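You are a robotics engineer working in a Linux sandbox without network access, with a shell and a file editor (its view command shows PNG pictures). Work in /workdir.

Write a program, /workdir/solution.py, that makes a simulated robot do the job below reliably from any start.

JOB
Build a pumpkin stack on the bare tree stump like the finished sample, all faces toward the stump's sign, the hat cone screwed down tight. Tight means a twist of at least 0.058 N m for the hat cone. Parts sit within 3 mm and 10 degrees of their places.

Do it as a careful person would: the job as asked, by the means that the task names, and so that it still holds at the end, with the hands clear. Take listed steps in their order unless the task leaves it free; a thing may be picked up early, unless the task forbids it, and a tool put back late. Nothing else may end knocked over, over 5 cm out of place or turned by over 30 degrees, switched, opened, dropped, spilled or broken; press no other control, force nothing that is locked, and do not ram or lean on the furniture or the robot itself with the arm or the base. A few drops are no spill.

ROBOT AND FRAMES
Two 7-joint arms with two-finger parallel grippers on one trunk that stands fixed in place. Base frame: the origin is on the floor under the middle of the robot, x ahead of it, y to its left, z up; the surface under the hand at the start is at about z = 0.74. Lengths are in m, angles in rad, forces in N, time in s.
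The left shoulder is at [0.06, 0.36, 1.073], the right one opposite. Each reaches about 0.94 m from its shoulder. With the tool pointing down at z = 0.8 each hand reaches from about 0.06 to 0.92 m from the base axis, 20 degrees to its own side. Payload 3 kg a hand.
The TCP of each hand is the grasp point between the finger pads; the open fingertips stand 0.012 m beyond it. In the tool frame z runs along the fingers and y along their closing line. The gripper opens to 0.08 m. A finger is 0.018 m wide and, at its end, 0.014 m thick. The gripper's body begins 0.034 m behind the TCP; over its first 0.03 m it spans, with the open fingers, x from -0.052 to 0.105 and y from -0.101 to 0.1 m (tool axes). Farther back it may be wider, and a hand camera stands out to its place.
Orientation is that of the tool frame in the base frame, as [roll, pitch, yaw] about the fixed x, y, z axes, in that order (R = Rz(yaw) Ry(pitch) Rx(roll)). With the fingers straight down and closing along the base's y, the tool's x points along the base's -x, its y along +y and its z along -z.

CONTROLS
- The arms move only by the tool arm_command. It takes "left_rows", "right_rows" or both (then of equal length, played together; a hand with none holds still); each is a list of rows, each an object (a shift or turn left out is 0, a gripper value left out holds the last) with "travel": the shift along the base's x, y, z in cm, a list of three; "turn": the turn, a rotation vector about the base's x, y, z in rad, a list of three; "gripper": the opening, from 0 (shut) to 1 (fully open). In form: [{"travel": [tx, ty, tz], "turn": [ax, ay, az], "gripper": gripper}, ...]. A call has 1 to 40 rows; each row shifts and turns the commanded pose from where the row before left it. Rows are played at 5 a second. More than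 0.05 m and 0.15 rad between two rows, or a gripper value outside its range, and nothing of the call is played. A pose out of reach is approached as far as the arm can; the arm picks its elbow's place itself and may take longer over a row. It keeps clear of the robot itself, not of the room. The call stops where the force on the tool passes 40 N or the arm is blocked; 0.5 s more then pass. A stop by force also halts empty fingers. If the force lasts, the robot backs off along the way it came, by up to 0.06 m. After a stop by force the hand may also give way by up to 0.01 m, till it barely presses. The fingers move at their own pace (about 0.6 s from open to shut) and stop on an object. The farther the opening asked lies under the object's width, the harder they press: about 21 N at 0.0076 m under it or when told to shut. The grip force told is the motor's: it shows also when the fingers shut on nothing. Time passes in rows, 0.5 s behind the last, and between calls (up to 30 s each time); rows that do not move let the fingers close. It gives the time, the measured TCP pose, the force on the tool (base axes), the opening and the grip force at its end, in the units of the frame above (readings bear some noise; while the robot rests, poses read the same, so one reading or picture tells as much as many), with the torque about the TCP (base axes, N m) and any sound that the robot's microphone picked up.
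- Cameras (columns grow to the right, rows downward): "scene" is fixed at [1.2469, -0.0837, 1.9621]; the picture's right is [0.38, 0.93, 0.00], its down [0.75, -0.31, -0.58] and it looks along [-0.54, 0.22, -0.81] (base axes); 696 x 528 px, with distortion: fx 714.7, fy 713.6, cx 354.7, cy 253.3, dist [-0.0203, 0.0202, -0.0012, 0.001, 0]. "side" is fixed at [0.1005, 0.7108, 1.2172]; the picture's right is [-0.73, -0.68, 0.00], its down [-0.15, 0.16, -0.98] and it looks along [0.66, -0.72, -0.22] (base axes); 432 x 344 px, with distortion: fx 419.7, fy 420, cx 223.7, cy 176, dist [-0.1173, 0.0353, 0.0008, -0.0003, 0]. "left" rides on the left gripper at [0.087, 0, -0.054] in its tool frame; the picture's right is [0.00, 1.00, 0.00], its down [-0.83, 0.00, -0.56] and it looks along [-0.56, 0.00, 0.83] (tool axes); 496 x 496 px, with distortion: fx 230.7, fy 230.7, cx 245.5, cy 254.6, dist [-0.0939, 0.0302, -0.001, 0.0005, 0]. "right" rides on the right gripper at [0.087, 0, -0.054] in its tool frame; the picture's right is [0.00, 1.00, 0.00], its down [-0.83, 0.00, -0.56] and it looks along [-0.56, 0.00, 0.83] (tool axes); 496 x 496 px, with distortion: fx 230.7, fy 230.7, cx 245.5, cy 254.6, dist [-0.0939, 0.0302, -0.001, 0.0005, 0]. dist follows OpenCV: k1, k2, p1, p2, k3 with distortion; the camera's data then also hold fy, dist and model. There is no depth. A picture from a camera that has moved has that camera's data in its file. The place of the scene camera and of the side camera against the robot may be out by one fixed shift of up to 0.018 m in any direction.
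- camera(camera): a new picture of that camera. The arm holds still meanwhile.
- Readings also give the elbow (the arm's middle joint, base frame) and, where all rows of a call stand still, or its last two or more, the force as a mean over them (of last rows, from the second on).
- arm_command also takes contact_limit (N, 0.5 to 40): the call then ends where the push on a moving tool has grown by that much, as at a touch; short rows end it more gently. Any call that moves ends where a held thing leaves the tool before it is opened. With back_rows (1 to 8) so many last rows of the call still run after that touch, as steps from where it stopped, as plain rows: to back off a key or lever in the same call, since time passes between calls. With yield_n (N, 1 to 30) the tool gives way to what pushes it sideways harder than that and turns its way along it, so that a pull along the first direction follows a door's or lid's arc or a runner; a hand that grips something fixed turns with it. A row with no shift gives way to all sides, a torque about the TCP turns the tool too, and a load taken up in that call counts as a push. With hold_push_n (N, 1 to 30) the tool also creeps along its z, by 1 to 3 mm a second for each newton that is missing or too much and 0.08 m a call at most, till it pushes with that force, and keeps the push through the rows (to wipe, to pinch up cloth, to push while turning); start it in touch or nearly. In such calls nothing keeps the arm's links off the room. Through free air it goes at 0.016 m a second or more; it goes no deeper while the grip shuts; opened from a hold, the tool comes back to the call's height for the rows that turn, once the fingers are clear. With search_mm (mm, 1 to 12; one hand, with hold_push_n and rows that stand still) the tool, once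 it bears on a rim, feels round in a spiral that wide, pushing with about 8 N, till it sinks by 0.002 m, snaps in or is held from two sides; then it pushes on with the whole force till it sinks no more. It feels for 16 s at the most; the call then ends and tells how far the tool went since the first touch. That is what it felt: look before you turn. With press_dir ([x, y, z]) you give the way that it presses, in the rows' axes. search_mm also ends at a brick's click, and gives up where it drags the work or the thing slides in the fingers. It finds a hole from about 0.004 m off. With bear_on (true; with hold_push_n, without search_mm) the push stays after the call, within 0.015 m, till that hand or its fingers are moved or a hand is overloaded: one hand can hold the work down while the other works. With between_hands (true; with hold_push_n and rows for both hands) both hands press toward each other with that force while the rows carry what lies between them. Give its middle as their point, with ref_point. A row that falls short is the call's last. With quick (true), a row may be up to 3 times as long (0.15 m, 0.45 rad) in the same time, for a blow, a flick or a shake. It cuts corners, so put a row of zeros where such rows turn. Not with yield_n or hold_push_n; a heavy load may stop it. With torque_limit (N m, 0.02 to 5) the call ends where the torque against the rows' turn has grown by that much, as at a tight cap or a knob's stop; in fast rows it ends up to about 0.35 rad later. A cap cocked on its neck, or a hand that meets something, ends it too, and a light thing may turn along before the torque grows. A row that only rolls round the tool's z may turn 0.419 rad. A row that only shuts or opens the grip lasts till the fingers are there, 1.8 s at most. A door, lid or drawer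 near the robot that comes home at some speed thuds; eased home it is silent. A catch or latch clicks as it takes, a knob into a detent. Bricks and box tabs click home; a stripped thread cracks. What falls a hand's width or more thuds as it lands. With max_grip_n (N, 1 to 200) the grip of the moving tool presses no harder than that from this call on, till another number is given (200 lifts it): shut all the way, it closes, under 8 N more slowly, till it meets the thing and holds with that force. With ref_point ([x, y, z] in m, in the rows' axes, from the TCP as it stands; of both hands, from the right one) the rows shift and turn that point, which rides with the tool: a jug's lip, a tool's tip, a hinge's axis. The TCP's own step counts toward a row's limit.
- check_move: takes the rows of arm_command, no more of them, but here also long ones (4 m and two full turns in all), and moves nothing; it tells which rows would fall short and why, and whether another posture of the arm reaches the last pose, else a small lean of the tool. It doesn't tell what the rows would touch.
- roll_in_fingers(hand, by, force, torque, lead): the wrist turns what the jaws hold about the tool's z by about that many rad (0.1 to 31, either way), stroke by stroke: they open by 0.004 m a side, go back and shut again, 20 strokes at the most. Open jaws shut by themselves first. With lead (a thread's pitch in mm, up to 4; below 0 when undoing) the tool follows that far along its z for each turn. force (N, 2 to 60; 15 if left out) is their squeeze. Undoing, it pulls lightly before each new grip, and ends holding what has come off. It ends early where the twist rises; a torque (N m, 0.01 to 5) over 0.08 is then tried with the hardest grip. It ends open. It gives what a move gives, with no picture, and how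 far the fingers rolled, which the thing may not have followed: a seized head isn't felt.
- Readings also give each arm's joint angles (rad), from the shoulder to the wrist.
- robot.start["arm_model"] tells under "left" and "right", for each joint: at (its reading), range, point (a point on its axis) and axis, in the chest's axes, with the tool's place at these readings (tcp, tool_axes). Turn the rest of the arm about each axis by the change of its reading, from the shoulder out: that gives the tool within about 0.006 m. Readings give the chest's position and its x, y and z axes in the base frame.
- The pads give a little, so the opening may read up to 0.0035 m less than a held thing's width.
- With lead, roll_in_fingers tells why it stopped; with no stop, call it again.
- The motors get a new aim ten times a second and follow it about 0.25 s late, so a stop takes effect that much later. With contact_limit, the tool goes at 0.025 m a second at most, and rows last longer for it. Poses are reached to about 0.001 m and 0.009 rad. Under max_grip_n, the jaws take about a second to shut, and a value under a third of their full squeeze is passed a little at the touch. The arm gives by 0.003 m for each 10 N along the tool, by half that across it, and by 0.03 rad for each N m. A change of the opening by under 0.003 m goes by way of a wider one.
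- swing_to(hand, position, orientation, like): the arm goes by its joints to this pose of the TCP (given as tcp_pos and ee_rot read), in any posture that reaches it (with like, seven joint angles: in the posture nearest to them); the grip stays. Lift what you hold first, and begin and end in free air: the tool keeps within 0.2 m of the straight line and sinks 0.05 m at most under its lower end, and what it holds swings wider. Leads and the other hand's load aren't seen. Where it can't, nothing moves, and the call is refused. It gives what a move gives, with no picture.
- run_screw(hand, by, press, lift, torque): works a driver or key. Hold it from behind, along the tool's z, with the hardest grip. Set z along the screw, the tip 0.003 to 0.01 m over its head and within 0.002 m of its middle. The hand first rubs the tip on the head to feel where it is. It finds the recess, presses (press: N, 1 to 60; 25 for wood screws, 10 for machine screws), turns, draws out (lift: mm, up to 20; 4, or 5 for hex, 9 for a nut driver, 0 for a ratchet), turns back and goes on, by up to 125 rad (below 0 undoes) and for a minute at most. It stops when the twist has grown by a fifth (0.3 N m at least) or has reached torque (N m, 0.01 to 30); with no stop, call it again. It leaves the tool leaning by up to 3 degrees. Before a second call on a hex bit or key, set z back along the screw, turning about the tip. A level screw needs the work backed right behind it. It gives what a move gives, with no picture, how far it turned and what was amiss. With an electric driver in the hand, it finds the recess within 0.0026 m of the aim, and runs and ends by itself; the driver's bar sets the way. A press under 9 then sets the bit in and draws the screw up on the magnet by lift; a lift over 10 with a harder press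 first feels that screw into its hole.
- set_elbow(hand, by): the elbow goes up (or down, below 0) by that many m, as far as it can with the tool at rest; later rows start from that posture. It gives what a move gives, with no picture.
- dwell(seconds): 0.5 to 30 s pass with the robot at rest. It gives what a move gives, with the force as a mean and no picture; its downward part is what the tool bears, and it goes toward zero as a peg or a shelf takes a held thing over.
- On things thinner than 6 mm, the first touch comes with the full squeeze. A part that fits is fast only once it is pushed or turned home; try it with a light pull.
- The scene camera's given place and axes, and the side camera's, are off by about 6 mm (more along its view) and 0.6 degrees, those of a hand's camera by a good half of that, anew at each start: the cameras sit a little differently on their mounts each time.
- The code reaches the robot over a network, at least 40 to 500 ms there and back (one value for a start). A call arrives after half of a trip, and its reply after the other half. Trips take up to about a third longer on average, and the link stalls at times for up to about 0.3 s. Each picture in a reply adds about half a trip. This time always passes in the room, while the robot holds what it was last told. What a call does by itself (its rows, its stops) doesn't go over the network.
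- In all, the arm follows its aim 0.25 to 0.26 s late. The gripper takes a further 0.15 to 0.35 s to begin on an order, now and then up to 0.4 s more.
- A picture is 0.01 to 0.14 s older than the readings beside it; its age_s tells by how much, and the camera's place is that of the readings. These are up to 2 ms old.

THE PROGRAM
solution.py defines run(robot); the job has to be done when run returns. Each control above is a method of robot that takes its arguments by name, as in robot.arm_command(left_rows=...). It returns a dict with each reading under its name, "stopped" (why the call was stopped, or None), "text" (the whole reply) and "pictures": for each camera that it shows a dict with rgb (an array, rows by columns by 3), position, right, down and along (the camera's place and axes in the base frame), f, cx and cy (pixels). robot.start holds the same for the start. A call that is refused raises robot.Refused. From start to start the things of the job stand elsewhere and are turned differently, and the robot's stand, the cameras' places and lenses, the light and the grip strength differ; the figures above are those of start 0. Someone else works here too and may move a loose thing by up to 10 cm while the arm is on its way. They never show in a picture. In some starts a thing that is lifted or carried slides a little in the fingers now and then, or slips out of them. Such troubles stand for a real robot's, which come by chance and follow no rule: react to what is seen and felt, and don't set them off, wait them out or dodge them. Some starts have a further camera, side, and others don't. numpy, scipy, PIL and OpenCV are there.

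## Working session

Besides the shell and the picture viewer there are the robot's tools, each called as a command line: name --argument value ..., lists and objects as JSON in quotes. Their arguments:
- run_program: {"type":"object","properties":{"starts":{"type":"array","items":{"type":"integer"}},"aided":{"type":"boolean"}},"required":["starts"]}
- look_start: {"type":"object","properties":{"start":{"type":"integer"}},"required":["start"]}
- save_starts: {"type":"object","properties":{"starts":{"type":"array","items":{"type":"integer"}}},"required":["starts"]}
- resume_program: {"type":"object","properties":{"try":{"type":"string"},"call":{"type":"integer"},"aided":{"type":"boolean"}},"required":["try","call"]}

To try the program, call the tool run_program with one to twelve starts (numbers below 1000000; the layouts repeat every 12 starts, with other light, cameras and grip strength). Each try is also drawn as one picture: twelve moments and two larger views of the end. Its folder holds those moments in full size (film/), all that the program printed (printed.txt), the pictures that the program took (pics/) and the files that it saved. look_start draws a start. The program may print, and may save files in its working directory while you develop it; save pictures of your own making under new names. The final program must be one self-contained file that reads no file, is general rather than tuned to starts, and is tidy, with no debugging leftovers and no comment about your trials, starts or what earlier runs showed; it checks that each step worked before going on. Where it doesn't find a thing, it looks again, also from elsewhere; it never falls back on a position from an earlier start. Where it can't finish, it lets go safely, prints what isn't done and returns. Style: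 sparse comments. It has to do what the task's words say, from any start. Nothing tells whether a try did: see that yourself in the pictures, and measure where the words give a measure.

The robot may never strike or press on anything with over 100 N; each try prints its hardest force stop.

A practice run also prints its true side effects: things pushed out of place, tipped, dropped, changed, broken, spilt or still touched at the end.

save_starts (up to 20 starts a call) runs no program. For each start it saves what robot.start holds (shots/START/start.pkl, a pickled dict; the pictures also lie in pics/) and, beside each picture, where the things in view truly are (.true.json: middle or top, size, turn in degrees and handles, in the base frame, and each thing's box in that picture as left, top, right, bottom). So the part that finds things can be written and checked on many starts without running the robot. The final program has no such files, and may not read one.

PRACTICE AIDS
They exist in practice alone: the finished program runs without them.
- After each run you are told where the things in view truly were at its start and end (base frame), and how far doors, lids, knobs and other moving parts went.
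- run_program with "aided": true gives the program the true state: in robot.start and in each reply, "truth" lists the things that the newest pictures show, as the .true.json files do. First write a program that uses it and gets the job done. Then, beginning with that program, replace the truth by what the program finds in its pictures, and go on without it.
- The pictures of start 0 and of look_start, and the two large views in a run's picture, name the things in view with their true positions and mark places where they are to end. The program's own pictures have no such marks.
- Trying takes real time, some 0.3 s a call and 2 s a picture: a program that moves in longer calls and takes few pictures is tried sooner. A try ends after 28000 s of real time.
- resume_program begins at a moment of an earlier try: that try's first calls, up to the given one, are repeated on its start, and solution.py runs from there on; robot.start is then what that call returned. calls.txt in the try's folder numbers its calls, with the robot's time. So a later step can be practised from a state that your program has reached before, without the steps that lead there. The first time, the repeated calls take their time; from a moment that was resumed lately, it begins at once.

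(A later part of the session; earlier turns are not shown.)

```bash
cd /workdir && cat src/f_plan.py src/z_debug.py show.sh
```

```text
LEANS = np.array([0, 0.14, -0.14, 0.28, -0.28, 0.4, -0.4, 0.52, 0.64, 0.76, 0.88])
ROLL_LEAN, ROLL_LENGTH = 0.8, 0.08
TRAVEL_HEIGHT = 0.25
GAP = 0.006
# How far the stud may reach up between the fingers before it meets the palm.
FINGER_DEPTH = 0.031


def hand_boxes(width):
    """Low and high corners, in the tool frame, of the fingers, the body and the camera."""
    y = width / 2
    finger = np.array([[(-0.009, y, -0.012), (0.009, y + 0.016, 0.012)],
                       [(-0.011, y, -0.034), (0.011, y + 0.027, -0.012)]])
    body = [[(-0.022, -0.102, -0.064), (0.022, 0.102, -0.034)], [(-0.033, -0.105, -0.155), (0.033, 0.105, -0.064)],
            [(-0.052, -0.022, -0.085), (0, 0.022, -0.04)], [(0, -0.008, -0.095), (0.08, 0.008, -0.055)],
            [(0.068, -0.016, -0.074), (0.106, 0.016, -0.036)]]
    return np.r_[finger, np.sort(finger * [1, -1, 1], 1), body]


def jaw_width(thing):
    return min(thing.grip_width + 0.024, 0.08)


class Planner:
    def __init__(self, arm, scene):
        self.arm, self.scene, self.gap = arm, scene, GAP
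        self.random = np.random.default_rng(0)

    def obstacles(self, *without):
        scene = self.scene
        return scene.bulk(*without, *scene.held, *(scene.built if scene.stump in without else []))

    def clearance(self, poses, width, bulk, load=0.0):
        """Distance of the hand, its load and the wrist from things, table and wall; -1 out of reach."""
        at, axes = poses[..., :3], tool_axes(poses)
        wall, level = self.scene.wall, self.scene.centre[2]
        local = (bulk[:, :3] - at[..., None, :]) @ axes
        gaps = [np.where(self.arm.reaches(poses), 1, -1)]
        for k, (low, high) in enumerate(hand_boxes(width)):
            corners = at[..., None, :] + grid(*zip(low, high)) @ np.swapaxes(axes, -1, -2)
            gaps.append((norm(local - np.clip(local, low, high)) - bulk[:, 3]).min(-1))
            gaps.append(wall[3] - (corners @ wall[:3]).max(-1))
            if k > 3:
                gaps.append(3 * (corners[..., 2].min(-1) - level) - 2 * GAP)
        for start, end, radius in self.arm.posture(poses)[2] + [(at, at - 0.005 * UP, load)]:
            way, offsets = (end - start)[..., None, :], bulk[:, :3] - start[..., None, :]
            along = np.clip(dot(offsets, way) / dot(way, way), 0, 1)[..., None]
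            gaps.append((norm(offsets - along * way) - bulk[:, 3]).min(-1) - radius)
            gaps.append(wall[3] - np.maximum(start @ wall[:3], end @ wall[:3]) - radius)
        return np.min(gaps, 0)

    def ascent(self, poses):
        rise = np.maximum(self.scene.centre[2] + TRAVEL_HEIGHT - poses[..., 2], 0)
        return self.arm.drawn_in([raised(poses, share * rise) for share in (0.15, 0.35, 0.55, 0.75, 1)])

    def access(self, poses, width, bulk, load=0.0):
        gaps = self.clearance(poses, width, bulk, load)
        free = gaps > 0
        if free.any():
            gaps[free] = np.minimum(gaps[free], self.clearance(self.ascent(poses[free]), width, bulk, load).min(0))
        return gaps

    def route(self, goal, width, load):
        """Waypoints up and across to a high goal: straight, or by way of a turn far from the wall."""
        up = self.ascent(self.arm.pose)
        start = up[-1]
        hub = self.scene.centre + UP * (TRAVEL_HEIGHT + 0.03) - 0.06 * self.scene.wall[:3]
        for stops in ([start, goal], [start, np.r_[hub, start[3:]], np.r_[hub, goal[3:]], goal]):
            legs = [np.linspace(a, b, int(max(norm((b - a)[:3]) / 0.025, norm((b - a)[3:]) / 0.13)) + 2)[1:]
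                    for a, b in zip(stops, stops[1:])]
            path = self.arm.drawn_in(np.concatenate([[start]] + legs))
            gaps = self.clearance(path, width, self.obstacles(), load)
            if gaps[np.argmax(gaps > 0):].min() > 0:
                return np.r_[up, path[1:]]
        raise Setback("there is no free way for the arm")

    def cost(self, poses, thing, *without):
        gaps = self.access(poses, jaw_width(thing), self.obstacles(thing, *without), min(thing.radius, 0.028))
        return np.where(gaps > self.gap, abs(poses[..., 4]) + 40 * np.maximum(0.025 - gaps, 0), np.inf)

    def holds(self, thing, feet, bearings, leans):
        bearings, leans = np.broadcast_arrays(bearings, leans)
        over_a_ledge = thing in (self.scene.brim, self.scene.stump) and not thing.tilt
        at = feet + UP * (thing.grip_height + 0.004 * over_a_ledge * np.minimum(abs(leans), 0.6)[..., None])
        return self.arm.unwind(np.concatenate([at, bearings[..., None], leans[..., None]], -1))

    def threading_cost(self, part, poses):
        """Cost of poses that hold the part at its seat, with the straight way down the post."""
        top = raised(poses, STUD_TOP + 0.005 - part.seat)
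        low = raised(poses, np.maximum(self.scene.centre[2] + STUD_TOP - FINGER_DEPTH - poses[..., 2], 0))
        return np.where(self.arm.reaches(top), self.cost(low, part, self.scene.stump), np.inf)

    def grasp(self, thing, for_use=False):
        """The best grasp; for use, one that also lets the thing be threaded on or, if it lies, rolled upright."""
        bearings = thing.frame.yaw + ROUND[::180] if 0 < thing.tilt < np.pi else ROUND[::5]
        leans = [LEANS.min()] if for_use and thing.tilt else LEANS
        poses = self.holds(thing, thing.frame.at, *grid(bearings, leans).T)
        costs = self.cost(poses, thing)
        poses, costs = poses[np.isfinite(costs)], costs[np.isfinite(costs)]
        if for_use and len(poses) and not thing.tilt:
            stump = self.scene.stump.frame
            bearings = poses[:, 3:4] + stump.yaw - thing.frame.yaw + thing.twins
            seated = [self.holds(thing, stump.at + UP * thing.seat, bearings + play, poses[:, 4:]) for play in (-0.1, 0.1)]
            costs += np.maximum(*(self.threading_cost(thing, poses) for poses in seated)).min(1)
            costs += 0.1 * abs(wrap(poses[:, 3] - thing.frame.yaw, TAU / len(thing.twins)))
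        return poses[np.argmin(costs)] if np.isfinite(costs).any() else None

    def places(self, thing, grasp):
        """Free places where a thing so grasped can be set down, the handiest first."""
        scene, before = self.scene, thing.frame
        spots = patch(np.r_[before.at[:2], scene.centre[2]], 0.3, 0.015)
        spots = spots[(scene.margin(spots) > 0.05) & (scene.room(thing, spots) > 0.015)]
        if thing is scene.stump:
            order, turns = np.argsort(norm(spots - before.at))[:60], np.zeros(1)
        else:
            upright = self.holds(thing, spots[:, None], np.tile(ROUND[::30], (len(spots), 1)), 0)
            handy = (self.clearance(upright, jaw_width(thing), scene.bulk(thing)) > 0.015).mean(1)
            handy += 5 * np.minimum(scene.room(thing, spots), 0.05)
            order, turns = np.argsort(norm(spots - before.at) - handy)[:30], wrap(ROUND[::30])
        poses = self.holds(thing, spots[order, None], np.tile(grasp[3] + turns, (len(order), 1)), grasp[4])
        costs = self.cost(poses, thing) + 0.05 * abs(turns)
        return [Frame(spot).facing(before.yaw + turns[k]) for spot, row in zip(spots[order], costs)
                for k in np.argsort(row)[:np.isfinite(row).sum()]]

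    def shift(self, thing, wanted):
        """The thing, a grasp on it and a new place for it, after which wanted() holds with room to spare."""
        before, grasp = thing.frame, self.grasp(thing)
        places = [] if grasp is None else self.places(thing, grasp)
        self.gap = 2 * GAP
        try:
            for thing.frame in places:
                if wanted():
                    return thing, grasp, thing.frame
        finally:
            thing.frame, self.gap = before, GAP
        return None

    def make_way(self, part):
        def graspable():
            return self.grasp(part) is not None

        def usable():
            return self.grasp(part, for_use=True) is not None

        def turned_round():
            return abs(wrap(part.frame.yaw - yaw)) > 1.5

        yaw, plan = part.frame.yaw, None
        if graspable() and not part.front_known:
            plan = self.shift(part, turned_round)
        elif graspable():
            plan = self.shift(part, usable) or self.shift(self.scene.stump, usable) or self.shift(part, graspable)
        for other in sorted((t for t in self.scene.loose if t.frame and t is not part),
                            key=lambda t: norm(t.frame.at - part.frame.at)):
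            if not plan:
                place, other.frame = other.frame, None
                in_the_way = graspable()
                other.frame = place
                plan = in_the_way and self.shift(other, graspable)
        if not plan:
            raise Setback(f"the {part.name} cannot be reached")
        return plan

    def rolling_start(self, part):
        """A pose from which the held part can be rolled away from the camera's side."""
        spots = patch(self.scene.centre, 0.15, 0.025)
        starts = self.holds(part, spots[:, None] + 0.006 * UP, np.tile(ROUND[::20], (len(spots), 1)), ROLL_LEAN)
        poses = np.stack([starts] * 3)
        poses[..., :3] -= np.multiply.outer([0, ROLL_LENGTH / 2, ROLL_LENGTH], heading(starts[..., 3]))
        margins = self.scene.margin(poses[..., :3])
        costs = np.where(margins > 0.04, self.cost(poses, part) - 3 * margins, np.inf).max(0)
        if not np.isfinite(costs).any():
            raise Setback(f"there is no room to roll the {part.name} upright")
        return starts.reshape(-1, 5)[np.argmin(costs)]

    def viewpoint(self, eye, things, points, normals, weights, width, load):
        """A pose from which the hand's camera, at eye in the tool frame, sees the points on the things well."""
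        count, middle = 1500, points.mean(0)
        draw = self.random.uniform([0, 0.5, 0.13, -0.6, -0.45], [TAU, 1.3, 0.33, 0.6, 0.6], (count, 5))
        around, rise, distance, skew, lean = draw.T
        eyes = middle + (heading(around) * np.cos(rise)[:, None] + UP * np.sin(rise)[:, None]) * distance[:, None]
        poses = np.c_[eyes, around + skew, lean]
        axes = tool_axes(poses)
        poses[:, :3] -= axes @ eye.at
        poses = self.arm.unwind(poses)
        framed = np.concatenate([t.frame.outer(ring(t.radius, z, 8)) for t in things for z in (0, t.height)])
        local = (framed - poses[:, None, :3]) @ axes
        ahead = eye.inner(local)
        shown = past_hand(eye.at, local, width) & past_bulk(eye.at, local, np.array([[0, 0, 0, 1.2 * load]]))
        shown &= abs(ahead[..., :2]).max(-1) < 0.85 * ahead[..., 2]
        worth = (sharpness(eyes[:, None], points, normals).clip(0, 0.5) * weights + 0.01) * shown.mean(1)[:, None] ** 6
        good = np.flatnonzero(shown.any(1) & self.arm.reaches(poses))
        good = good[self.access(poses[good], width, self.obstacles(), load) > 0.02]
        others = self.scene.bulk(*things, *self.scene.held, *self.scene.built)
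        effort = 1 + 0.05 * abs(poses[:, 3] - self.arm.pose[3]) + 0.2 * abs(lean) - (poses[:, 2] - middle[2])
        scores = [worth[k] @ past_bulk(eyes[k], points, others) / effort[k] for k in good]
        return poses[good[np.argmax(scores)]] if len(good) else None

    def stroke(self):
        """Start and end of the longest clockwise turn round the cone, as upright as may be."""
        best, most, cone = None, 0, self.scene.cone
        for lean in LEANS:
            poses = self.holds(cone, self.scene.stump.frame.at + UP * cone.seat, ROUND[::5], lean)
            poses = poses[np.argsort(poses[:, 3])]
            runs, count = ndimage.label(self.threading_cost(cone, poses) < abs(lean) + 0.6)
            for run in range(1, count + 1):
                worth = ((runs == run).sum() - 6) / (1 + 3 * abs(lean))
                if worth > most:
                    best, most = poses[runs == run][[-1, 0]], worth
        if best is None:
            raise Setback("there is no room to turn the hat cone")
        return best




import pickle, traceback, time
_run = run
_N = {'bare tree stump':'stump','large pumpkin head':'orange','middle pumpkin head':'green','small pumpkin head':'purple','hat brim':'brim','hat cone':'cone','finished sample stack':'sample'}
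def _n(t): return t.name.replace('hat ','').split()[0]
class _Spy:
    def __init__(s, r): s.r=r; s.log=[]; s.T={}; s.t=0; s.f=open('notes.txt','w'); s.n=0; s.job=None
    def note(s,*a): print(f'[{s.n} {s.t:.0f}s]',*a,file=s.f,flush=True)
    def __getattr__(s, k):
        v=getattr(s.r,k)
        if k in('start','Refused'): return v
        def call(**kw):
            s.n+=1
            r=v(**kw); j=s.job; s.t=r.get('clock',s.t)
            s.T.update({_N[x['name']]:x for x in r.get('truth',[]) if x['name'] in _N})
            e=dict(n=s.n,k=k,kw=kw,r=r)
            if k=='camera' and j and j.arm and kw['camera']==j.arm.side:
                e.update(state=j.arm.state,mount=j.mount.copy(),held=[_n(t) for t in j.scene.held],built=[_n(t) for t in j.scene.built],hold=j.hold and (j.hold.at.copy(),j.hold.axes),level=j.scene.centre[2],frames={_n(t):t.frame and (t.frame.at,t.frame.axes) for t in [j.scene.stump,j.scene.sample]+j.scene.parts},sides=j.scene.sides,wall=j.scene.wall,centre=j.scene.centre.copy())
            s.log.append(e)
            if k!='camera' and (r['stopped'] or 'hold_push_n' in kw or 'reach' in r['text'] or 'sound' in r['text'].lower()):
                side=j.arm.side if j.arm else 'left'
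                s.note('  call',{a:b for a,b in kw.items() if 'rows' not in a and a!='press_dir'},'z',r[side+'_tcp_pos'][2],'F',r[side+'_force'],'M',r[side+'_moment'][2],'|',r['stopped'],'|',r['text'].split('clock')[0][:300].replace('\n',' '),[l for l in r['text'].split('\n') if 'sound' in l.lower()])
            return r
        return call
def _err(spy,t):
    x=spy.T.get(_n(t))
    if not t.frame: return f'{_n(t)} none'
    if not x: return f'{_n(t)} {t.frame.at.round(4)} {np.degrees(t.frame.yaw):.1f} tilt {np.degrees(t.tilt):.0f} {t.front_known} v{len(t.views)}'
    c=t.frame.outer(UP*(.079 if t.name=='stump' else t.height/2))
    return f"{_n(t)} err {((c-x['centre'])*1e3).round(1)} yaw {np.degrees(wrap(t.frame.yaw-np.radians(x['yaw']-90),TAU/len(t.twins))):.1f} tilt {np.degrees(t.tilt):.0f}/{x['tilt']} {t.front_known} v{len(t.views)}"
def run(robot):
    np.set_printoptions(suppress=True,precision=4,linewidth=200,legacy='1.25')
    spy=_Spy(robot)
    def wrapm(c,name,after=None,before=True):
        f=getattr(c,name,None)
        if f is None: return
        def g(self,*a,**k):
            if c is Job: spy.job=self
            if before: spy.note(name,*[getattr(x,'name',x.at if isinstance(x,Frame) else x) for x in a])
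            o=f(self,*a,**k)
            if after: after(self,o,*a)
            return o
        setattr(c,name,g)
    for n in ('survey','pick','set_down','thread','inspect','screw','recover','place','roll_upright','tighten','put_away','withdraw'): wrapm(Job,n)
    wrapm(Job,'let_go',lambda j,o,*a:spy.note('let_go'),False)
    wrapm(Job,'look',lambda j,o:spy.note('  look',j.arm.pose.round(2),*[_err(spy,t)+f' w {j.arm.read("width")} hold {j.hold.at}' for t in j.scene.held],''.join(_n(t)[0] if t.views else _n(t)[0].upper() for t in j.scene.loose if not t.views or t.views==[j.view])),False)
    wrapm(Scene,'refine',lambda s,o,t:spy.note('    ',_err(spy,t)),False)
    wrapm(Scene,'height_off_seat',lambda s,o,t,v:spy.note('     seat',_n(t),round(o*1e3,1),'paint',round(v.paint_share(t,t.frame.at,t.frame.axes,60),2)),False)
    wrapm(Scene,'find_sample',lambda s,o,v:spy.note('     find_sample',o),False)
    wrapm(Arm,'twist',lambda s,o:spy.note('     twist',round(o,3),round(np.degrees(s.pose[3]))),False)
    wrapm(Arm,'settle',lambda s,o,g,*a:spy.note('     settle',o,((s.measured()-g)*1e3).round(1)),False)
    wrapm(Scene,'calibrate',lambda s,o:spy.note('    cal',(spy.job.mount*1e3).round(1),s.centre),False)
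    wrapm(Setback,'__init__',lambda s,o,*a:spy.note('SETBACK',*a),False)
    ih=globals()['in_hand']
    def ih2(p,v,h):
        o=ih(p,v,h); c=UP*p.height/2
        spy.note('     in_hand',((o.outer(c)-h.outer(c))*1e3).round(1),np.degrees(Rot.from_matrix(o.axes@h.axes.T).as_rotvec()).round(1),_err(spy,p)); return o
    globals()['in_hand']=ih2
    globals()['note']=spy.note
    try: _run(spy)
    except BaseException: spy.note(traceback.format_exc()); print(traceback.format_exc()[-500:])
    print('t',round(spy.t),'calls',spy.n,'cpu',round(time.process_time()))
    pickle.dump(spy.log,open('log.pkl','wb'))
# usage: show.sh run [pattern]
sed -E 's/; the commanded pose is now the measured one//g; s/\| stopped in row [0-9]+ \((left|right) hand\): ([^|]*)\|.*/| \2/' runs/$1/notes.txt | grep -E "${2:-.}" | cut -c1-${3:-190}
```

```bash
cd /workdir && cat src/g_job.py
```

```text
DOWN = [0, 0, -1]
BEAR_DOWN = {"hold_push_n": 12, "press_dir": DOWN}
TIGHT = 2 * 0.058
THREAD_PITCH, THREAD_LENGTH = 0.001, 0.0045
ATTEMPTS = 14


def park(arm):
    arm.move(arm.unwind([*(arm.shoulder + [0.3, 0.1 * arm.shoulder[1], 0.18]), np.pi, 0]))


class Job:
    def __init__(self, robot):
        self.robot, self.scene, self.mount = robot, Scene(), np.zeros(6)
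        self.arms = [Arm(robot, "left"), Arm(robot, "right")]
        self.arm = self.plan = self.hold = self.view = None
        self.done = []

    @property
    def load(self):
        return min(sum(thing.radius for thing in self.scene.held), 0.028)

    def picture(self, camera):
        return self.robot.camera(camera=camera)["pictures"][camera]

    def snap(self):
        self.view = View(self.picture(self.arm.side), self.mount, self.arm.frame(), self.arm.read("width"))
        return self.view

    def look(self):
        view = self.snap()
        for thing in self.scene.held:
            thing.frame = view.tool @ self.hold
        self.scene.track(view)

    def go(self, pose, *without):
        """Cross over everything, see that the way down is still free, and come down with a light touch."""
        arm, plan, width = self.arm, self.plan, self.arm.read("width")
        descent = plan.ascent(pose)[::-1]
        depth = descent[0, 2] - pose[2]
        if not arm.move(*plan.route(descent[0], width, self.load), step=0.02 if self.load else 0.04):
            raise Setback("the arm was stopped on its way")
        if depth > 0.06:
            self.look()
            if plan.access(pose[None], width, plan.obstacles(*without), self.load)[0] < GAP / 3:
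                raise Setback("the way down is no longer free")
        if depth > 0 and not arm.move(*descent[1:], pose, step=0.005, contact_limit=5):
            raise Setback("the hand met something on its way down")

    def overview(self, turn):
        centre, lean = self.scene.centre, 0.25 if turn else -0.15
        outward = bearing(centre - self.arm.shoulder)
        at = centre + 0.33 * UP - (0.04 if turn else 0.13) * heading(outward)
        return self.arm.drawn_in(self.arm.unwind([*at, outward + np.pi + self.arm.mirror * turn, lean]))

    def survey(self):
        scene = self.scene
        room = grid(np.arange(0.2, 1.1, 0.005), np.arange(-0.8, 0.8, 0.005), [self.arms[0].shoulder[2] - 0.22])
        if not scene.find_roughly([View(self.robot.start["pictures"]["scene"])], room):
            for arm in self.arms:
                park(arm)
            if not scene.find_roughly([View(self.picture(camera)) for camera in self.robot.start["pictures"]], room):
                raise Setback("the parts are nowhere to be seen")
        self.arm, idle = sorted(self.arms, key=lambda arm: norm(arm.shoulder - scene.centre))
        park(idle)
        self.arm.move(self.arm.drawn_in(raised(self.arm.pose, max(scene.centre[2] + 0.3 - self.arm.pose[2], 0))))
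        views, shoulders = [], np.array([arm.shoulder for arm in self.arms])
        for turn in (0, -1.3, 1.3, 0.6, -0.6, 0):
            self.arm.move(*self.arm.drawn_in(np.linspace(self.arm.pose, self.overview(turn), 6)[1:]))
            views.append(self.snap())
            if scene.find_roughly(views[-2:], patch(scene.centre, 0.33)) and len(views) > 2 and scene.find_sample(views):
                break
        else:
            raise Setback("the sample is nowhere to be seen")
        scene.centre += (scene.sample.frame.at - scene.centre) / 3
        for _ in range(2):
            scene.find_table(views, shoulders)
        for view in views:
            scene.track(view)
        scene.calibrate()
        scene.find_table(views, shoulders)
        self.plan = Planner(self.arm, scene)

    def find(self, thing):
        turns = iter((0.1, 1.3, -1.3, 0, 2.6))
        while not thing.views:
            turn = next(turns, None)
            if turn is None:
                raise Setback(f"the {thing.name} is nowhere to be seen")
            self.go(self.overview(turn))
            self.look()
            if not thing.views:
                self.scene.lose(thing)
        self.scene.refine(thing)

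    def look_at(self, things, bearings, weights):
        """Look at the first thing's sides, with the other things in the picture too."""
        thing, eye = things[0], self.view.tool.inverse() @ self.view.eye
        out = heading(thing.frame.yaw + np.asarray(bearings))
        points = thing.frame.at + 0.95 * thing.radius * out + 0.6 * thing.height * UP
        pose = self.plan.viewpoint(eye, things, points, unit(out + 0.15 * UP), weights, self.arm.read("width"), self.load)
        self.go(self.overview(0) if pose is None else pose)
        self.look()

    def study(self, thing, looks):
        """Find the thing and look at the sides not yet seen until its front is known."""
        self.find(thing)
        for _ in range(looks):
            if thing.front_known and len(thing.views) > thing.fallen:
                break
            sides, bulk = ROUND[::30], self.scene.bulk(thing)
            out = heading(thing.frame.yaw + sides)
            points = thing.frame.at + thing.radius * out + UP * thing.height / 2
            seen = sum(sharpness(view.eye.at, points, out) * view.sees(points, bulk) for view in thing.views)
            self.look_at([thing], sides, np.exp(-8 * seen))
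            self.find(thing)

    def study_stump(self):
        self.study(self.scene.stump, 6)
        if not self.scene.stump.front_known:
            raise Setback("the stump's sign is nowhere to be seen")

    def pick(self, thing, grasp):
        arm, scene = self.arm, self.scene
        planned, state = thing.frame, (thing.tilt, thing.front_known)
        if abs(arm.read("width") - jaw_width(thing)) > 0.004:
            arm.open(jaw_width(thing))
        self.go(arm.drawn_in(raised(grasp, 0.05)), thing)
        self.look()
        if self.view not in thing.views or norm(thing.frame.at - planned.at) > 0.01:
            raise Setback(f"the {thing.name} is not where it was")
        scene.refine(thing)
        scene.calibrate()
        turn = wrap(thing.frame.yaw - planned.yaw, TAU / (4 if thing.tilt else len(thing.twins)))
        if state != (thing.tilt, thing.front_known) or abs(turn) > 0.3:
            raise Setback(f"the {thing.name} lies otherwise than it seemed")
        grasp = grasp + np.r_[thing.frame.at - planned.at, 0, 0]
        if self.plan.clearance(grasp, jaw_width(thing), self.plan.obstacles(thing)) < GAP / 3:
            raise Setback(f"the way to the {thing.name} is no longer free")
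        if not arm.settle(grasp, 0.03):
            raise Setback(f"the hand met something at the {thing.name}")
        thing.views = []
        if not arm.shut_on(thing.grip_width):
            raise Setback(f"the fingers missed the {thing.name}")
        self.hold = arm.frame().inverse() @ thing.frame
        self.hold.at[1] -= self.hold.outer(UP * thing.grip_height)[1]
        scene.assign(thing, scene.held)
        thing.fallen = bool(thing.tilt)

    def holding_at(self, frame):
        return self.arm.unwind(pose_of(frame @ self.hold.inverse()))

    def let_go(self, thing, group):
        self.scene.assign(thing, group)
        self.arm.open(jaw_width(thing))
        self.arm.move(*self.plan.ascent(self.arm.pose), step=0.02)

    def set_down(self, thing, place):
        arm, low = self.arm, self.holding_at(place)
        if thing is self.scene.stump:
            arm.move(raised(arm.pose, 0.012), step=0.004)
            arm.move(raised(low, 0.012), step=0.005, contact_limit=6)
        else:
            self.go(arm.drawn_in(raised(low, 0.015)))
        arm.move(raised(arm.pose, low[2] - 0.001 - arm.pose[2]), step=0.003, contact_limit=4)
        thing.frame = Frame([*(arm.frame() @ self.hold).at[:2], self.scene.centre[2]], place.axes)
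        self.let_go(thing, self.scene.loose)

    def roll_upright(self, part):
        """Lean the hand over, then roll the part on the table like a wheel between the fingers."""
        arm, start = self.arm, self.plan.rolling_start(part)
        self.go(raised(start, 0.025))
        arm.move(raised(start, -0.006), step=0.003, contact_limit=3)
        standing = self.scene.centre[2] + max(min(part.height, 2 * part.radius) / 2, LOWEST_GRIP) + 0.002
        way = np.clip((part.tilt - ROLL_LEAN + LEANS.min()) * part.radius * 1.4, 0.01, ROLL_LENGTH)
        for _ in range(round(way / 0.01)):
            arm.move(arm.pose - np.r_[0.01 * heading(start[3]), 0, 0], step=0.002, hold_push_n=6, press_dir=DOWN)
            if arm.pose[2] < standing:
                break
        self.let_go(part, self.scene.loose)
        self.scene.lose(part)

    def line_up(self, part):
        """Bring the part over the post; return the pose that would hold it at its seat."""
        stump, arrived = self.scene.stump, None
        for _ in range(5):
            self.study_stump()
            poses = np.array([self.holding_at(stump.frame @ Frame(UP * part.seat).facing(twin)) for twin in part.twins])
            if arrived is not None and (abs(poses - arrived) < [0.006] * 3 + [0.2] * 2).all(1).any():
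                return poses[np.argmin(norm(poses - arrived))]
            costs = self.plan.threading_cost(part, poses) + 0.1 * abs(poses[:, 3] - self.arm.pose[3])
            if not np.isfinite(costs).any():
                break
            arrived = poses[np.argmin(costs)]
            self.go(self.arm.drawn_in(raised(arrived, STUD_TOP + 0.025 - part.seat)))
            self.look()
            hold, middle = in_hand(part, self.view, self.hold), UP * part.height / 2
            if 0.002 < norm(hold.outer(middle) - self.hold.outer(middle)) < 0.015:
                self.hold = hold
        self.put_away(part)
        raise Setback(f"the {part.name} cannot be brought over the post in this grip")

    def put_away(self, thing):
        thing.frame = self.arm.frame() @ self.hold
        places = self.plan.places(thing, self.holding_at(thing.frame.facing(thing.frame.yaw)))
        if not places:
            raise Setback(f"there is no room to set the {thing.name} down")
        self.set_down(thing, places[0])

    def thread(self, part):
        arm, scene = self.arm, self.scene
        seated = self.line_up(part)
        bottom = max(scene.centre[2] + STUD_TOP - FINGER_DEPTH, seated[2])
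        entered = seated[2] + (THREAD_LENGTH + 0.002 if part is scene.cone else POST_TOP - 0.005 - part.seat)
        scene.stump.views = []
        arm.settle(raised(seated, STUD_TOP + 0.003 - part.seat))
        for twist in (0, 0.05, -0.1, 0.15, -0.2):
            if twist:
                arm.move(arm.pose + [0, 0, 0.002, twist, 0], step=0.002, contact_limit=5)
            arm.move(raised(arm.pose, bottom - arm.pose[2]), step=0.003, contact_limit=3)
            if arm.pose[2] > entered:
                arm.play([STILL] * 3, hold_push_n=4, search_mm=3, press_dir=DOWN)
            if arm.pose[2] < entered:
                break
        else:
            raise Setback(f"the {part.name} does not go onto the post")
        arm.move(raised(arm.pose, min(bottom - arm.pose[2], 0)), step=0.003, contact_limit=4)
        self.look()
        if norm((scene.stump.frame.at - arm.pose[:3])[:2]) > 0.015:
            raise Setback(f"the stump is no longer under the {part.name}")
        self.let_go(part, scene.built)

    def inspect(self, part, highest=0.003):
        """Look whether the part sits at its seat; if it is not on the stack, it counts as lost."""
        scene = self.scene
        part.lay(0)
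        scene.assign(part, scene.built)
        for side in (0, 1.2, -1.2):
            part.frame = scene.stump.frame @ Frame(UP * part.seat)
            self.look_at([part, scene.stump], side + np.array([-0.5, 0, 0.5]), 1)
            self.find(scene.stump)
            if -0.003 < scene.height_off_seat(part, self.view) < highest:
                return True
        scene.lose(part)
        return False

    def tighten(self, end, idle_twist):
        """Turn on in small steps and measure the twist at rest."""
        arm = self.arm
        arm.play([STILL] * 8, bear_on=True, **BEAR_DOWN)
        for _ in range(12):
            if arm.pose[3] < end[3]:
                break
            arm.move(arm.pose - [0, 0, 0, 0.06, 0])
            if all(arm.twist() - idle_twist > share * TIGHT for share in (1, 0.9)):
                return True
        return False

    def turn_cone(self, end, idle_twist):
        for _ in range(4):
            if self.arm.move(np.r_[self.arm.pose[:3], end[3:]], torque_limit=TIGHT, **BEAR_DOWN):
                break
            if self.tighten(end, idle_twist):
                return True
            if self.arm.pose[3] < end[3]:
                break
        return False

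    def screw(self):
        arm, stump, cone = self.arm, self.scene.stump, self.scene.cone
        planned = self.plan.stroke()
        self.go(arm.drawn_in(raised(planned[0], 0.05)), stump)
        self.look()
        self.find(stump)
        shift = stump.frame.at[:2] - planned[0, :2]
        if norm(shift) > 0.01 or norm(arm.pose[3:] - planned[0, 3:]) > 0.05:
            raise Setback("the stump is not where it was")
        start, end = planned + [*shift, THREAD_LENGTH + 0.0005, 0, 0]
        advance = THREAD_PITCH * (start[3] - end[3]) / TAU
        idle_twist, stump.views = (arm.twist() + arm.twist()) / 2, []
        for sunk in np.arange(0, 1.8 * THREAD_LENGTH, advance):
            if not arm.settle(raised(start, -min(sunk, THREAD_LENGTH - 0.001))) and arm.pose[2] > start[2] + 0.004:
                raise Setback("the hand met something at the hat cone")
            if not arm.shut_on(cone.grip_width):
                raise Setback("the fingers missed the hat cone")
            tight = self.turn_cone(end, idle_twist)
            arm.open(jaw_width(cone))
            if tight:
                return
            arm.move(*raised(np.array([np.r_[start[:3], arm.pose[3:]], start]), 0.008))
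        raise Setback("the hat cone does not tighten")

    def advance(self, part):
        """Take the next step with the part; True once it is seen to be in its place."""
        scene = self.scene
        if part in scene.loose and part.fallen and not part.frame:
            self.go(self.overview(-0.6))
            self.look()
        if part in scene.built or part.fallen and not part.frame:
            if self.inspect(part, 0.003 + THREAD_LENGTH * (part is scene.cone)):
                if part is scene.cone:
                    self.screw()
                    return self.inspect(part)
                return True
        if part in scene.loose:
            self.study_stump()
            self.study(part, 4)
            self.study_stump()
            grasp = self.plan.grasp(part, for_use=True) if part.front_known else None
            if grasp is None:
                thing, grasp, place = self.plan.make_way(part)
                self.pick(thing, grasp)
                self.set_down(thing, place)
                return False
            self.pick(part, grasp)
        if part.tilt:
            self.roll_upright(part)
        else:
            self.thread(part)
        return False

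    def recover(self, part=None):
        """Get the hand free and high, with nothing in it but the part, and look the table over."""
        arm, scene = self.arm, self.scene
        if scene.held and not arm.gripped:
            scene.lose(scene.held[0])
        if scene.held and part not in scene.held:
            self.put_away(scene.held[0])
        if not scene.held:
            arm.open(arm.read("width") + 0.016)
        self.go(self.overview(0.1))
        self.look()

    def place(self, part):
        troubled = False
        for _ in range(ATTEMPTS):
            try:
                if troubled:
                    self.recover(part)
                troubled = False
                if self.advance(part):
                    return
            except Setback as setback:
                print(f"Setback: {setback}.")
                troubled = True
        raise Setback(f"the {part.name} could not be put in its place")

    def build(self):
        self.survey()
        for part in self.scene.parts:
            self.place(part)
            if not self.scene.faces_sign(part, self.view):
                raise Setback(f"the {part.name} does not face the sign")
            self.done.append(part)

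    def withdraw(self):
        for thing in list(self.scene.held):
            if self.arm.gripped:
                self.put_away(thing)
        if self.arm.gripped:
            self.arm.open(self.arm.read("width") + 0.02)
        self.arm.move(*self.plan.ascent(self.arm.pose), step=0.02)
        self.go(self.overview(0))


def run(robot):
    job = Job(robot)
    try:
        job.build()
    except Setback as setback:
        missing = ", ".join(part.name for part in job.scene.parts if part not in job.done)
        print(f"Not done: {missing} ({setback}).")
    try:
        if job.plan:
            job.withdraw()
    except Setback as setback:
        print(f"The hand could not withdraw fully: {setback}.")
```

run_program --starts '[24,25,26,27,28,29,30,31,32,33,34,35]' --aided true

```text
start 24: the program ran to its end; ended at 1250 s after 951 calls; force stops 0; side effects: none; picture: runs/012_start24/film.png
truly, at the start (base frame, m): bare tree stump middle [0.744, 0.213, 0.959], turned -123.0 degrees; large pumpkin head middle [0.902, 0.217, 0.9], turned -137.0 degrees; middle pumpkin head middle [0.673, 0.132, 0.897], turned 96.0 degrees; small pumpkin head middle [0.65, 0.344, 0.894], turned -156.0 degrees; hat brim middle [0.589, 0.278, 0.887], turned -142.0 degrees; hat cone middle [0.822, 0.123, 0.905], turned 122.0 degrees; notebook middle [0.449, 0.59, 0.886], turned 135.0 degrees; finished sample stack middle [0.799, 0.41, 0.979], turned -45.0 degrees
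truly, at the end (base frame, m): bare tree stump middle [0.744, 0.239, 0.959], turned -157.0 degrees; large pumpkin head middle [0.743, 0.239, 0.93], turned -158.0 degrees; middle pumpkin head middle [0.743, 0.239, 0.967], turned -158.0 degrees; small pumpkin head middle [0.743, 0.239, 0.998], turned -159.0 degrees; hat brim middle [0.743, 0.239, 1.02], turned 109.0 degrees; hat cone middle [0.744, 0.239, 1.052], turned 37.0 degrees; finished sample stack middle [0.799, 0.41, 0.979], turned -45.0 degrees
truly, parts that move: top white drawer tower drawer slides from 0 (shut) to 304 (open) mm: 0 at the start, 0 to 0 on the way, 0 at the end; second white drawer tower drawer slides from 0 (shut) to 304 (open) mm: 0 at the start, 0 to 0 on the way, 0 at the end; top drawer slides from 0 (shut) to 304 (open) mm: 0 at the start, 0 to 0 on the way, 0 at the end
Setback: the fingers have lost their hold.
t 1250 calls 951 cpu 23

start 25: the program ran to its end; ended at 1185 s after 880 calls; force stops 0; side effects: none; picture: runs/012_start25/film.png
truly, at the start (base frame, m): bare tree stump middle [0.737, 0.268, 0.959], turned -47.0 degrees; large pumpkin head middle [0.658, 0.344, 0.9], turned -113.0 degrees; middle pumpkin head middle [0.783, 0.113, 0.897], turned 137.0 degrees; small pumpkin head middle [0.729, 0.057, 0.894], turned -132.0 degrees; hat brim middle [0.633, 0.191, 0.887], turned -12.0 degrees; hat cone middle [0.884, 0.297, 0.905], turned -84.0 degrees; notebook middle [0.449, 0.59, 0.886], turned 135.0 degrees; finished sample stack middle [0.799, 0.41, 0.979], turned -45.0 degrees
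truly, at the end (base frame, m): bare tree stump middle [0.712, 0.268, 0.959], turned 141.0 degrees; large pumpkin head middle [0.712, 0.269, 0.93], turned 140.0 degrees; middle pumpkin head middle [0.712, 0.269, 0.967], turned 140.0 degrees; small pumpkin head middle [0.712, 0.268, 0.998], turned 139.0 degrees; hat brim middle [0.712, 0.268, 1.02], turned 137.0 degrees; hat cone middle [0.712, 0.268, 1.052], turned 22.0 degrees; finished sample stack middle [0.799, 0.41, 0.979], turned -45.0 degrees
truly, parts that move: top white drawer tower drawer slides from 0 (shut) to 304 (open) mm: 0 at the start, 0 to 0 on the way, 0 at the end; top drawer slides from 0 (shut) to 304 (open) mm: 0 at the start, 0 to 0 on the way, 0 at the end; second white drawer tower drawer slides from 0 (shut) to 304 (open) mm: 0 at the start, 0 to 0 on the way, 0 at the end
Setback: the fingers have lost their hold.
t 1185 calls 880 cpu 21

start 26: the program ran to its end; ended at 1679 s after 1495 calls; force stops 0; side effects: none; picture: runs/012_start26/film.png
truly, at the start (base frame, m): bare tree stump middle [0.481, -0.368, 0.959], turned -122.0 degrees; large pumpkin head middle [0.592, -0.214, 0.9], turned 106.0 degrees; middle pumpkin head middle [0.464, -0.477, 0.897], turned -179.0 degrees; small pumpkin head middle [0.659, -0.393, 0.894], turned 174.0 degrees; hat brim middle [0.467, -0.215, 0.887], turned 146.0 degrees; hat cone middle [0.552, -0.475, 0.905], turned -179.0 degrees; finished sample stack middle [0.705, -0.275, 0.979], turned -90.0 degrees; notebook middle [0.585, 0.1, 0.886], turned 90.0 degrees
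truly, at the end (base frame, m): bare tree stump middle [0.485, -0.37, 0.959], turned 157.0 degrees; large pumpkin head middle [0.485, -0.37, 0.93], turned 156.0 degrees; middle pumpkin head middle [0.485, -0.371, 0.967], turned 155.0 degrees; small pumpkin head middle [0.485, -0.371, 0.998], turned 154.0 degrees; hat brim middle [0.485, -0.37, 1.02], turned 62.0 degrees; hat cone middle [0.485, -0.37, 1.052], turned 37.0 degrees; finished sample stack middle [0.705, -0.275, 0.979], turned -90.0 degrees
truly, parts that move: top drawer slides from 0 (shut) to 304 (open) mm: 0 at the start, 0 to 0 on the way, 0 at the end; top white drawer tower drawer slides from 0 (shut) to 304 (open) mm: 0 at the start, 0 to 0 on the way, 0 at the end; second white drawer tower drawer slides from 0 (shut) to 304 (open) mm: 0 at the start, 0 to 0 on the way, 0 at the end
Setback: the green pumpkin is not where it was.
t 1679 calls 1495 cpu 21

start 27: the program ran to its end; ended at 848 s after 619 calls; force stops 0; side effects: none; picture: runs/012_start27/film.png
truly, at the start (base frame, m): bare tree stump middle [0.565, -0.363, 0.959], turned -82.0 degrees; large pumpkin head middle [0.572, -0.22, 0.9], turned -88.0 degrees; middle pumpkin head middle [0.652, -0.257, 0.897], turned 139.0 degrees; small pumpkin head middle [0.466, -0.392, 0.894], turned -125.0 degrees; hat brim middle [0.556, -0.477, 0.887], turned -175.0 degrees; hat cone middle [0.7, -0.415, 0.905], turned -19.0 degrees; notebook middle [0.635, 0.1, 0.886], turned 90.0 degrees; finished sample stack middle [0.755, -0.275, 0.979], turned -90.0 degrees
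truly, at the end (base frame, m): bare tree stump middle [0.569, -0.366, 0.959], turned 175.0 degrees; large pumpkin head middle [0.569, -0.366, 0.93], turned 176.0 degrees; middle pumpkin head middle [0.569, -0.367, 0.967], turned 175.0 degrees; small pumpkin head middle [0.569, -0.367, 0.998], turned 174.0 degrees; hat brim middle [0.569, -0.366, 1.02], turned 83.0 degrees; hat cone middle [0.569, -0.366, 1.052], turned -169.0 degrees; finished sample stack middle [0.755, -0.275, 0.979], turned -90.0 degrees
truly, parts that move: top white drawer tower drawer slides from 0 (shut) to 304 (open) mm: 0 at the start, 0 to 0 on the way, 0 at the end; top drawer slides from 0 (shut) to 304 (open) mm: 0 at the start, 0 to 0 on the way, 0 at the end; second white drawer tower drawer slides from 0 (shut) to 304 (open) mm: 0 at the start, 0 to 0 on the way, 0 at the end
Setback: the green pumpkin is not where it was.
t 848 calls 619 cpu 21

start 28: the program ran to its end; ended at 782 s after 553 calls; force stops 0; side effects: none; picture: runs/012_start28/film.png
truly, at the start (base frame, m): bare tree stump middle [0.638, 0.159, 0.959], turned -128.0 degrees; large pumpkin head middle [0.636, 0.362, 0.9], turned -135.0 degrees; middle pumpkin head middle [0.734, 0.044, 0.897], turned 38.0 degrees; small pumpkin head middle [0.83, 0.145, 0.894], turned -35.0 degrees; hat brim middle [0.716, 0.258, 0.887], turned -142.0 degrees; hat cone middle [0.903, 0.235, 0.905], turned 37.0 degrees; notebook middle [0.414, 0.555, 0.886], turned 135.0 degrees; finished sample stack middle [0.764, 0.375, 0.979], turned -45.0 degrees
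truly, at the end (base frame, m): bare tree stump middle [0.638, 0.157, 0.959], turned 166.0 degrees; large pumpkin head middle [0.638, 0.157, 0.93], turned 161.0 degrees; middle pumpkin head middle [0.638, 0.157, 0.967], turned 165.0 degrees; small pumpkin head middle [0.638, 0.157, 0.998], turned 164.0 degrees; hat brim middle [0.638, 0.157, 1.02], turned 166.0 degrees; hat cone middle [0.638, 0.157, 1.052], turned -94.0 degrees; finished sample stack middle [0.764, 0.375, 0.979], turned -45.0 degrees
truly, parts that move: top drawer slides from 0 (shut) to 304 (open) mm: 0 at the start, 0 to 0 on the way, 0 at the end; top white drawer tower drawer slides from 0 (shut) to 304 (open) mm: 0 at the start, 0 to 0 on the way, 0 at the end; second white drawer tower drawer slides from 0 (shut) to 304 (open) mm: 0 at the start, 0 to 0 on the way, 0 at the end
Setback: the orange pumpkin is not where it was.
t 782 calls 553 cpu 19

start 29: the program ran to its end; ended at 1834 s after 1366 calls; force stops 0; side effects: none; picture: runs/012_start29/film.png
truly, at the start (base frame, m): bare tree stump middle [0.541, -0.318, 0.959], turned -81.0 degrees; large pumpkin head middle [0.577, -0.169, 0.9], turned -65.0 degrees; middle pumpkin head middle [0.45, -0.433, 0.897], turned -32.0 degrees; small pumpkin head middle [0.451, -0.171, 0.894], turned 180.0 degrees; hat brim middle [0.57, -0.428, 0.887], turned -72.0 degrees; hat cone middle [0.443, -0.231, 0.905], turned -36.0 degrees; finished sample stack middle [0.705, -0.225, 0.979], turned -90.0 degrees; notebook middle [0.585, 0.15, 0.886], turned 90.0 degrees; folded green t-shirt middle [0.278, -0.743, 0.77], turned -179.0 degrees
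truly, at the end (base frame, m): bare tree stump middle [0.608, -0.344, 0.959], turned -59.0 degrees; large pumpkin head middle [0.608, -0.344, 0.93], turned -60.0 degrees; middle pumpkin head middle [0.608, -0.344, 0.967], turned -60.0 degrees; small pumpkin head middle [0.608, -0.344, 0.998], turned -61.0 degrees; hat brim middle [0.608, -0.344, 1.02], turned -63.0 degrees; hat cone middle [0.608, -0.344, 1.052], turned -76.0 degrees; finished sample stack middle [0.705, -0.225, 0.979], turned -90.0 degrees
truly, parts that move: top white drawer tower drawer slides from 0 (shut) to 304 (open) mm: 0 at the start, 0 to 0 on the way, 0 at the end; top drawer slides from 0 (shut) to 304 (open) mm: 0 at the start, 0 to 0 on the way, 0 at the end; second white drawer tower drawer slides from 0 (shut) to 304 (open) mm: 0 at the start, 0 to 0 on the way, 0 at the end
t 1834 calls 1366 cpu 21

start 30: the program ran to its end; ended at 1414 s after 1205 calls; force stops 0; side effects: none; picture: runs/012_start30/film.png
truly, at the start (base frame, m): bare tree stump middle [0.629, 0.159, 0.959], turned -99.0 degrees; large pumpkin head middle [0.836, 0.228, 0.9], turned -173.0 degrees; middle pumpkin head middle [0.668, 0.369, 0.897], turned -135.0 degrees; small pumpkin head middle [0.704, 0.268, 0.894], turned 20.0 degrees; hat brim middle [0.782, 0.112, 0.887], turned 104.0 degrees; hat cone middle [0.922, 0.301, 0.905], turned 116.0 degrees; notebook middle [0.449, 0.59, 0.886], turned 135.0 degrees; finished sample stack middle [0.799, 0.41, 0.979], turned -45.0 degrees
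truly, at the end (base frame, m): bare tree stump middle [0.634, 0.158, 0.959], turned -141.0 degrees; large pumpkin head middle [0.634, 0.158, 0.93], turned -140.0 degrees; middle pumpkin head middle [0.634, 0.158, 0.967], turned -142.0 degrees; small pumpkin head middle [0.634, 0.158, 0.998], turned -146.0 degrees; hat brim middle [0.634, 0.158, 1.02], turned 35.0 degrees; hat cone middle [0.634, 0.158, 1.052], turned 15.0 degrees; finished sample stack middle [0.799, 0.41, 0.979], turned -45.0 degrees
truly, parts that move: top white drawer tower drawer slides from 0 (shut) to 304 (open) mm: 0 at the start, 0 to 0 on the way, 0 at the end; top drawer slides from 0 (shut) to 304 (open) mm: 0 at the start, 0 to 0 on the way, 0 at the end; second white drawer tower drawer slides from 0 (shut) to 304 (open) mm: 0 at the start, 0 to 0 on the way, 0 at the end
t 1414 calls 1205 cpu 18

start 31: the program ran to its end; ended at 2392 s after 1794 calls; force stops 0; side effects: none; picture: runs/012_start31/film.png
truly, at the start (base frame, m): bare tree stump middle [0.646, 0.158, 0.959], turned 87.0 degrees; large pumpkin head middle [0.566, 0.267, 0.9], turned 89.0 degrees; middle pumpkin head middle [0.776, 0.102, 0.897], turned -24.0 degrees; small pumpkin head middle [0.753, 0.21, 0.894], turned 62.0 degrees; hat brim middle [0.83, 0.271, 0.887], turned -51.0 degrees; hat cone middle [0.918, 0.249, 0.905], turned -28.0 degrees; notebook middle [0.414, 0.555, 0.886], turned 135.0 degrees; finished sample stack middle [0.764, 0.375, 0.979], turned -45.0 degrees
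truly, at the end (base frame, m): bare tree stump middle [0.677, 0.1, 0.959], turned -27.0 degrees; large pumpkin head middle [0.677, 0.1, 0.93], turned -28.0 degrees; middle pumpkin head middle [0.677, 0.1, 0.967], turned -27.0 degrees; small pumpkin head middle [0.677, 0.1, 0.998], turned -28.0 degrees; hat brim middle [0.677, 0.1, 1.02], turned 149.0 degrees; hat cone middle [0.677, 0.1, 1.052], turned 137.0 degrees; finished sample stack middle [0.764, 0.375, 0.979], turned -45.0 degrees
truly, parts that move: top white drawer tower drawer slides from 0 (shut) to 304 (open) mm: 0 at the start, 0 to 0 on the way, 0 at the end; top drawer slides from 0 (shut) to 304 (open) mm: 0 at the start, 0 to 0 on the way, 0 at the end; second white drawer tower drawer slides from 0 (shut) to 304 (open) mm: 0 at the start, 0 to 0 on the way, 0 at the end
t 2392 calls 1794 cpu 21

start 32: the program ran to its end; ended at 3068 s after 2633 calls; force stops 0; side effects: none; picture: runs/012_start32/film.png
truly, at the start (base frame, m): bare tree stump middle [0.851, 0.274, 0.959], turned -22.0 degrees; large pumpkin head middle [0.649, 0.371, 0.9], turned -42.0 degrees; middle pumpkin head middle [0.648, 0.269, 0.897], turned -53.0 degrees; small pumpkin head middle [0.595, 0.317, 0.894], turned -29.0 degrees; hat brim middle [0.789, 0.173, 0.887], turned -136.0 degrees; hat cone middle [0.716, 0.394, 0.905], turned 126.0 degrees; notebook middle [0.484, 0.626, 0.886], turned 135.0 degrees
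truly, at the end (base frame, m): bare tree stump middle [0.902, 0.244, 0.959], turned -39.0 degrees; large pumpkin head middle [0.901, 0.244, 0.93], turned -40.0 degrees; middle pumpkin head middle [0.902, 0.244, 0.967], turned -41.0 degrees; small pumpkin head middle [0.902, 0.244, 0.998], turned -42.0 degrees; hat brim middle [0.901, 0.244, 1.02], turned 137.0 degrees; hat cone middle [0.902, 0.244, 1.052], turned -6.0 degrees; finished sample stack middle [0.834, 0.445, 0.979], turned -45.0 degrees
truly, parts that move: top white drawer tower drawer slides from 0 (shut) to 304 (open) mm: 0 at the start, 0 to 0 on the way, 0 at the end; top drawer slides from 0 (shut) to 304 (open) mm: 0 at the start, 0 to 0 on the way, 0 at the end; second white drawer tower drawer slides from 0 (shut) to 304 (open) mm: 0 at the start, 0 to 0 on the way, 0 at the end
Setback: the fingers have lost their hold.
Setback: the fingers have lost their hold.
Setback: the hand met something at the hat cone.
Setback: the fingers missed the hat cone.
Setback: the hand met something at the hat cone.
Setback: the arm was stopped on its way.
Setback: the arm was stopped on its way.
Setback: the arm was stopped on its way.
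Setback: the arm was stopped on its way.
Setback: the arm was stopped on its way.
Setback: the arm was stopped on its way.
Setback: the arm was stopped on its way.
Setback: the arm was stopped on its way.
Setback: the arm was stopped on its way.
Not done: hat cone (the hat cone could not be put in its place).
t 3068 calls 2633 cpu 26

start 33: the program ran to its end; ended at 1150 s after 854 calls; force stops 0; side effects: none; picture: runs/012_start33/film.png
truly, at the start (base frame, m): bare tree stump middle [0.746, 0.257, 0.959], turned -48.0 degrees; large pumpkin head middle [0.65, 0.349, 0.9], turned -126.0 degrees; middle pumpkin head middle [0.727, 0.115, 0.897], turned 108.0 degrees; small pumpkin head middle [0.585, 0.263, 0.894], turned -100.0 degrees; hat brim middle [0.879, 0.319, 0.887], turned -125.0 degrees; hat cone middle [0.809, 0.175, 0.905], turned 46.0 degrees; finished sample stack middle [0.764, 0.445, 0.979], turned -45.0 degrees; notebook middle [0.414, 0.626, 0.886], turned 135.0 degrees
truly, at the end (base frame, m): bare tree stump middle [0.721, 0.288, 0.959], turned -171.0 degrees; large pumpkin head middle [0.721, 0.289, 0.93], turned -171.0 degrees; middle pumpkin head middle [0.721, 0.289, 0.967], turned -172.0 degrees; small pumpkin head middle [0.721, 0.289, 0.998], turned -173.0 degrees; hat brim middle [0.721, 0.288, 1.02], turned 96.0 degrees; hat cone middle [0.721, 0.288, 1.052], turned -166.0 degrees; finished sample stack middle [0.764, 0.445, 0.979], turned -45.0 degrees
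truly, parts that move: top white drawer tower drawer slides from 0 (shut) to 304 (open) mm: 0 at the start, 0 to 0 on the way, 0 at the end; top drawer slides from 0 (shut) to 304 (open) mm: 0 at the start, 0 to 0 on the way, 0 at the end; second white drawer tower drawer slides from 0 (shut) to 304 (open) mm: 0 at the start, 0 to 0 on the way, 0 at the end
Setback: the purple pumpkin is not where it was.
Setback: the fingers have lost their hold.
t 1150 calls 854 cpu 24

start 34: the program ran to its end; ended at 1093 s after 710 calls; force stops 0; side effects: none; picture: runs/012_start34/film.png
truly, at the start (base frame, m): bare tree stump middle [0.529, -0.333, 0.959], turned 82.0 degrees; large pumpkin head middle [0.567, -0.219, 0.9], turned -48.0 degrees; middle pumpkin head middle [0.655, -0.32, 0.897], turned 172.0 degrees; small pumpkin head middle [0.46, -0.225, 0.894], turned 168.0 degrees; hat brim middle [0.674, -0.437, 0.887], turned 85.0 degrees; hat cone middle [0.658, -0.253, 0.905], turned 5.0 degrees; finished sample stack middle [0.755, -0.225, 0.979], turned -90.0 degrees; notebook middle [0.635, 0.15, 0.886], turned 90.0 degrees
truly, at the end (base frame, m): bare tree stump middle [0.509, -0.423, 0.959], turned 40.0 degrees; large pumpkin head middle [0.509, -0.423, 0.93], turned 42.0 degrees; middle pumpkin head middle [0.509, -0.423, 0.967], turned 35.0 degrees; small pumpkin head middle [0.509, -0.423, 0.998], turned 34.0 degrees; hat brim middle [0.509, -0.423, 1.02], turned 38.0 degrees; hat cone middle [0.509, -0.423, 1.052], turned -102.0 degrees; finished sample stack middle [0.755, -0.225, 0.979], turned -90.0 degrees
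truly, parts that move: top white drawer tower drawer slides from 0 (shut) to 304 (open) mm: 0 at the start, 0 to 0 on the way, 0 at the end; top drawer slides from 0 (shut) to 304 (open) mm: 0 at the start, 0 to 0 on the way, 0 at the end; second white drawer tower drawer slides from 0 (shut) to 304 (open) mm: 0 at the start, 0 to 0 on the way, 0 at the end
t 1092 calls 710 cpu 25

start 35: the program ran to its end; ended at 1068 s after 772 calls; force stops 0; side effects: none; picture: runs/012_start35/film.png
truly, at the start (base frame, m): bare tree stump middle [0.514, -0.337, 0.959], turned 91.0 degrees; large pumpkin head middle [0.433, -0.206, 0.9], turned 30.0 degrees; middle pumpkin head middle [0.554, -0.237, 0.897], turned -172.0 degrees; small pumpkin head middle [0.689, -0.399, 0.894], turned 30.0 degrees; hat brim middle [0.496, -0.436, 0.887], turned -2.0 degrees; hat cone middle [0.424, -0.279, 0.905], turned 7.0 degrees; notebook middle [0.585, 0.15, 0.886], turned 90.0 degrees; finished sample stack middle [0.705, -0.225, 0.979], turned -90.0 degrees
truly, at the end (base frame, m): bare tree stump middle [0.523, -0.337, 0.959], turned -18.0 degrees; large pumpkin head middle [0.523, -0.337, 0.93], turned -20.0 degrees; middle pumpkin head middle [0.523, -0.337, 0.967], turned -19.0 degrees; small pumpkin head middle [0.523, -0.336, 0.998], turned -20.0 degrees; hat brim middle [0.522, -0.337, 1.02], turned -111.0 degrees; hat cone middle [0.523, -0.337, 1.052], turned -161.0 degrees; finished sample stack middle [0.705, -0.225, 0.979], turned -90.0 degrees
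truly, parts that move: top white drawer tower drawer slides from 0 (shut) to 304 (open) mm: 0 at the start, 0 to 0 on the way, 0 at the end; top drawer slides from 0 (shut) to 304 (open) mm: 0 at the start, 0 to 0 on the way, 0 at the end; second white drawer tower drawer slides from 0 (shut) to 304 (open) mm: 0 at the start, 0 to 0 on the way, 0 at the end
Setback: the fingers have lost their hold.
t 1068 calls 772 cpu 23
```

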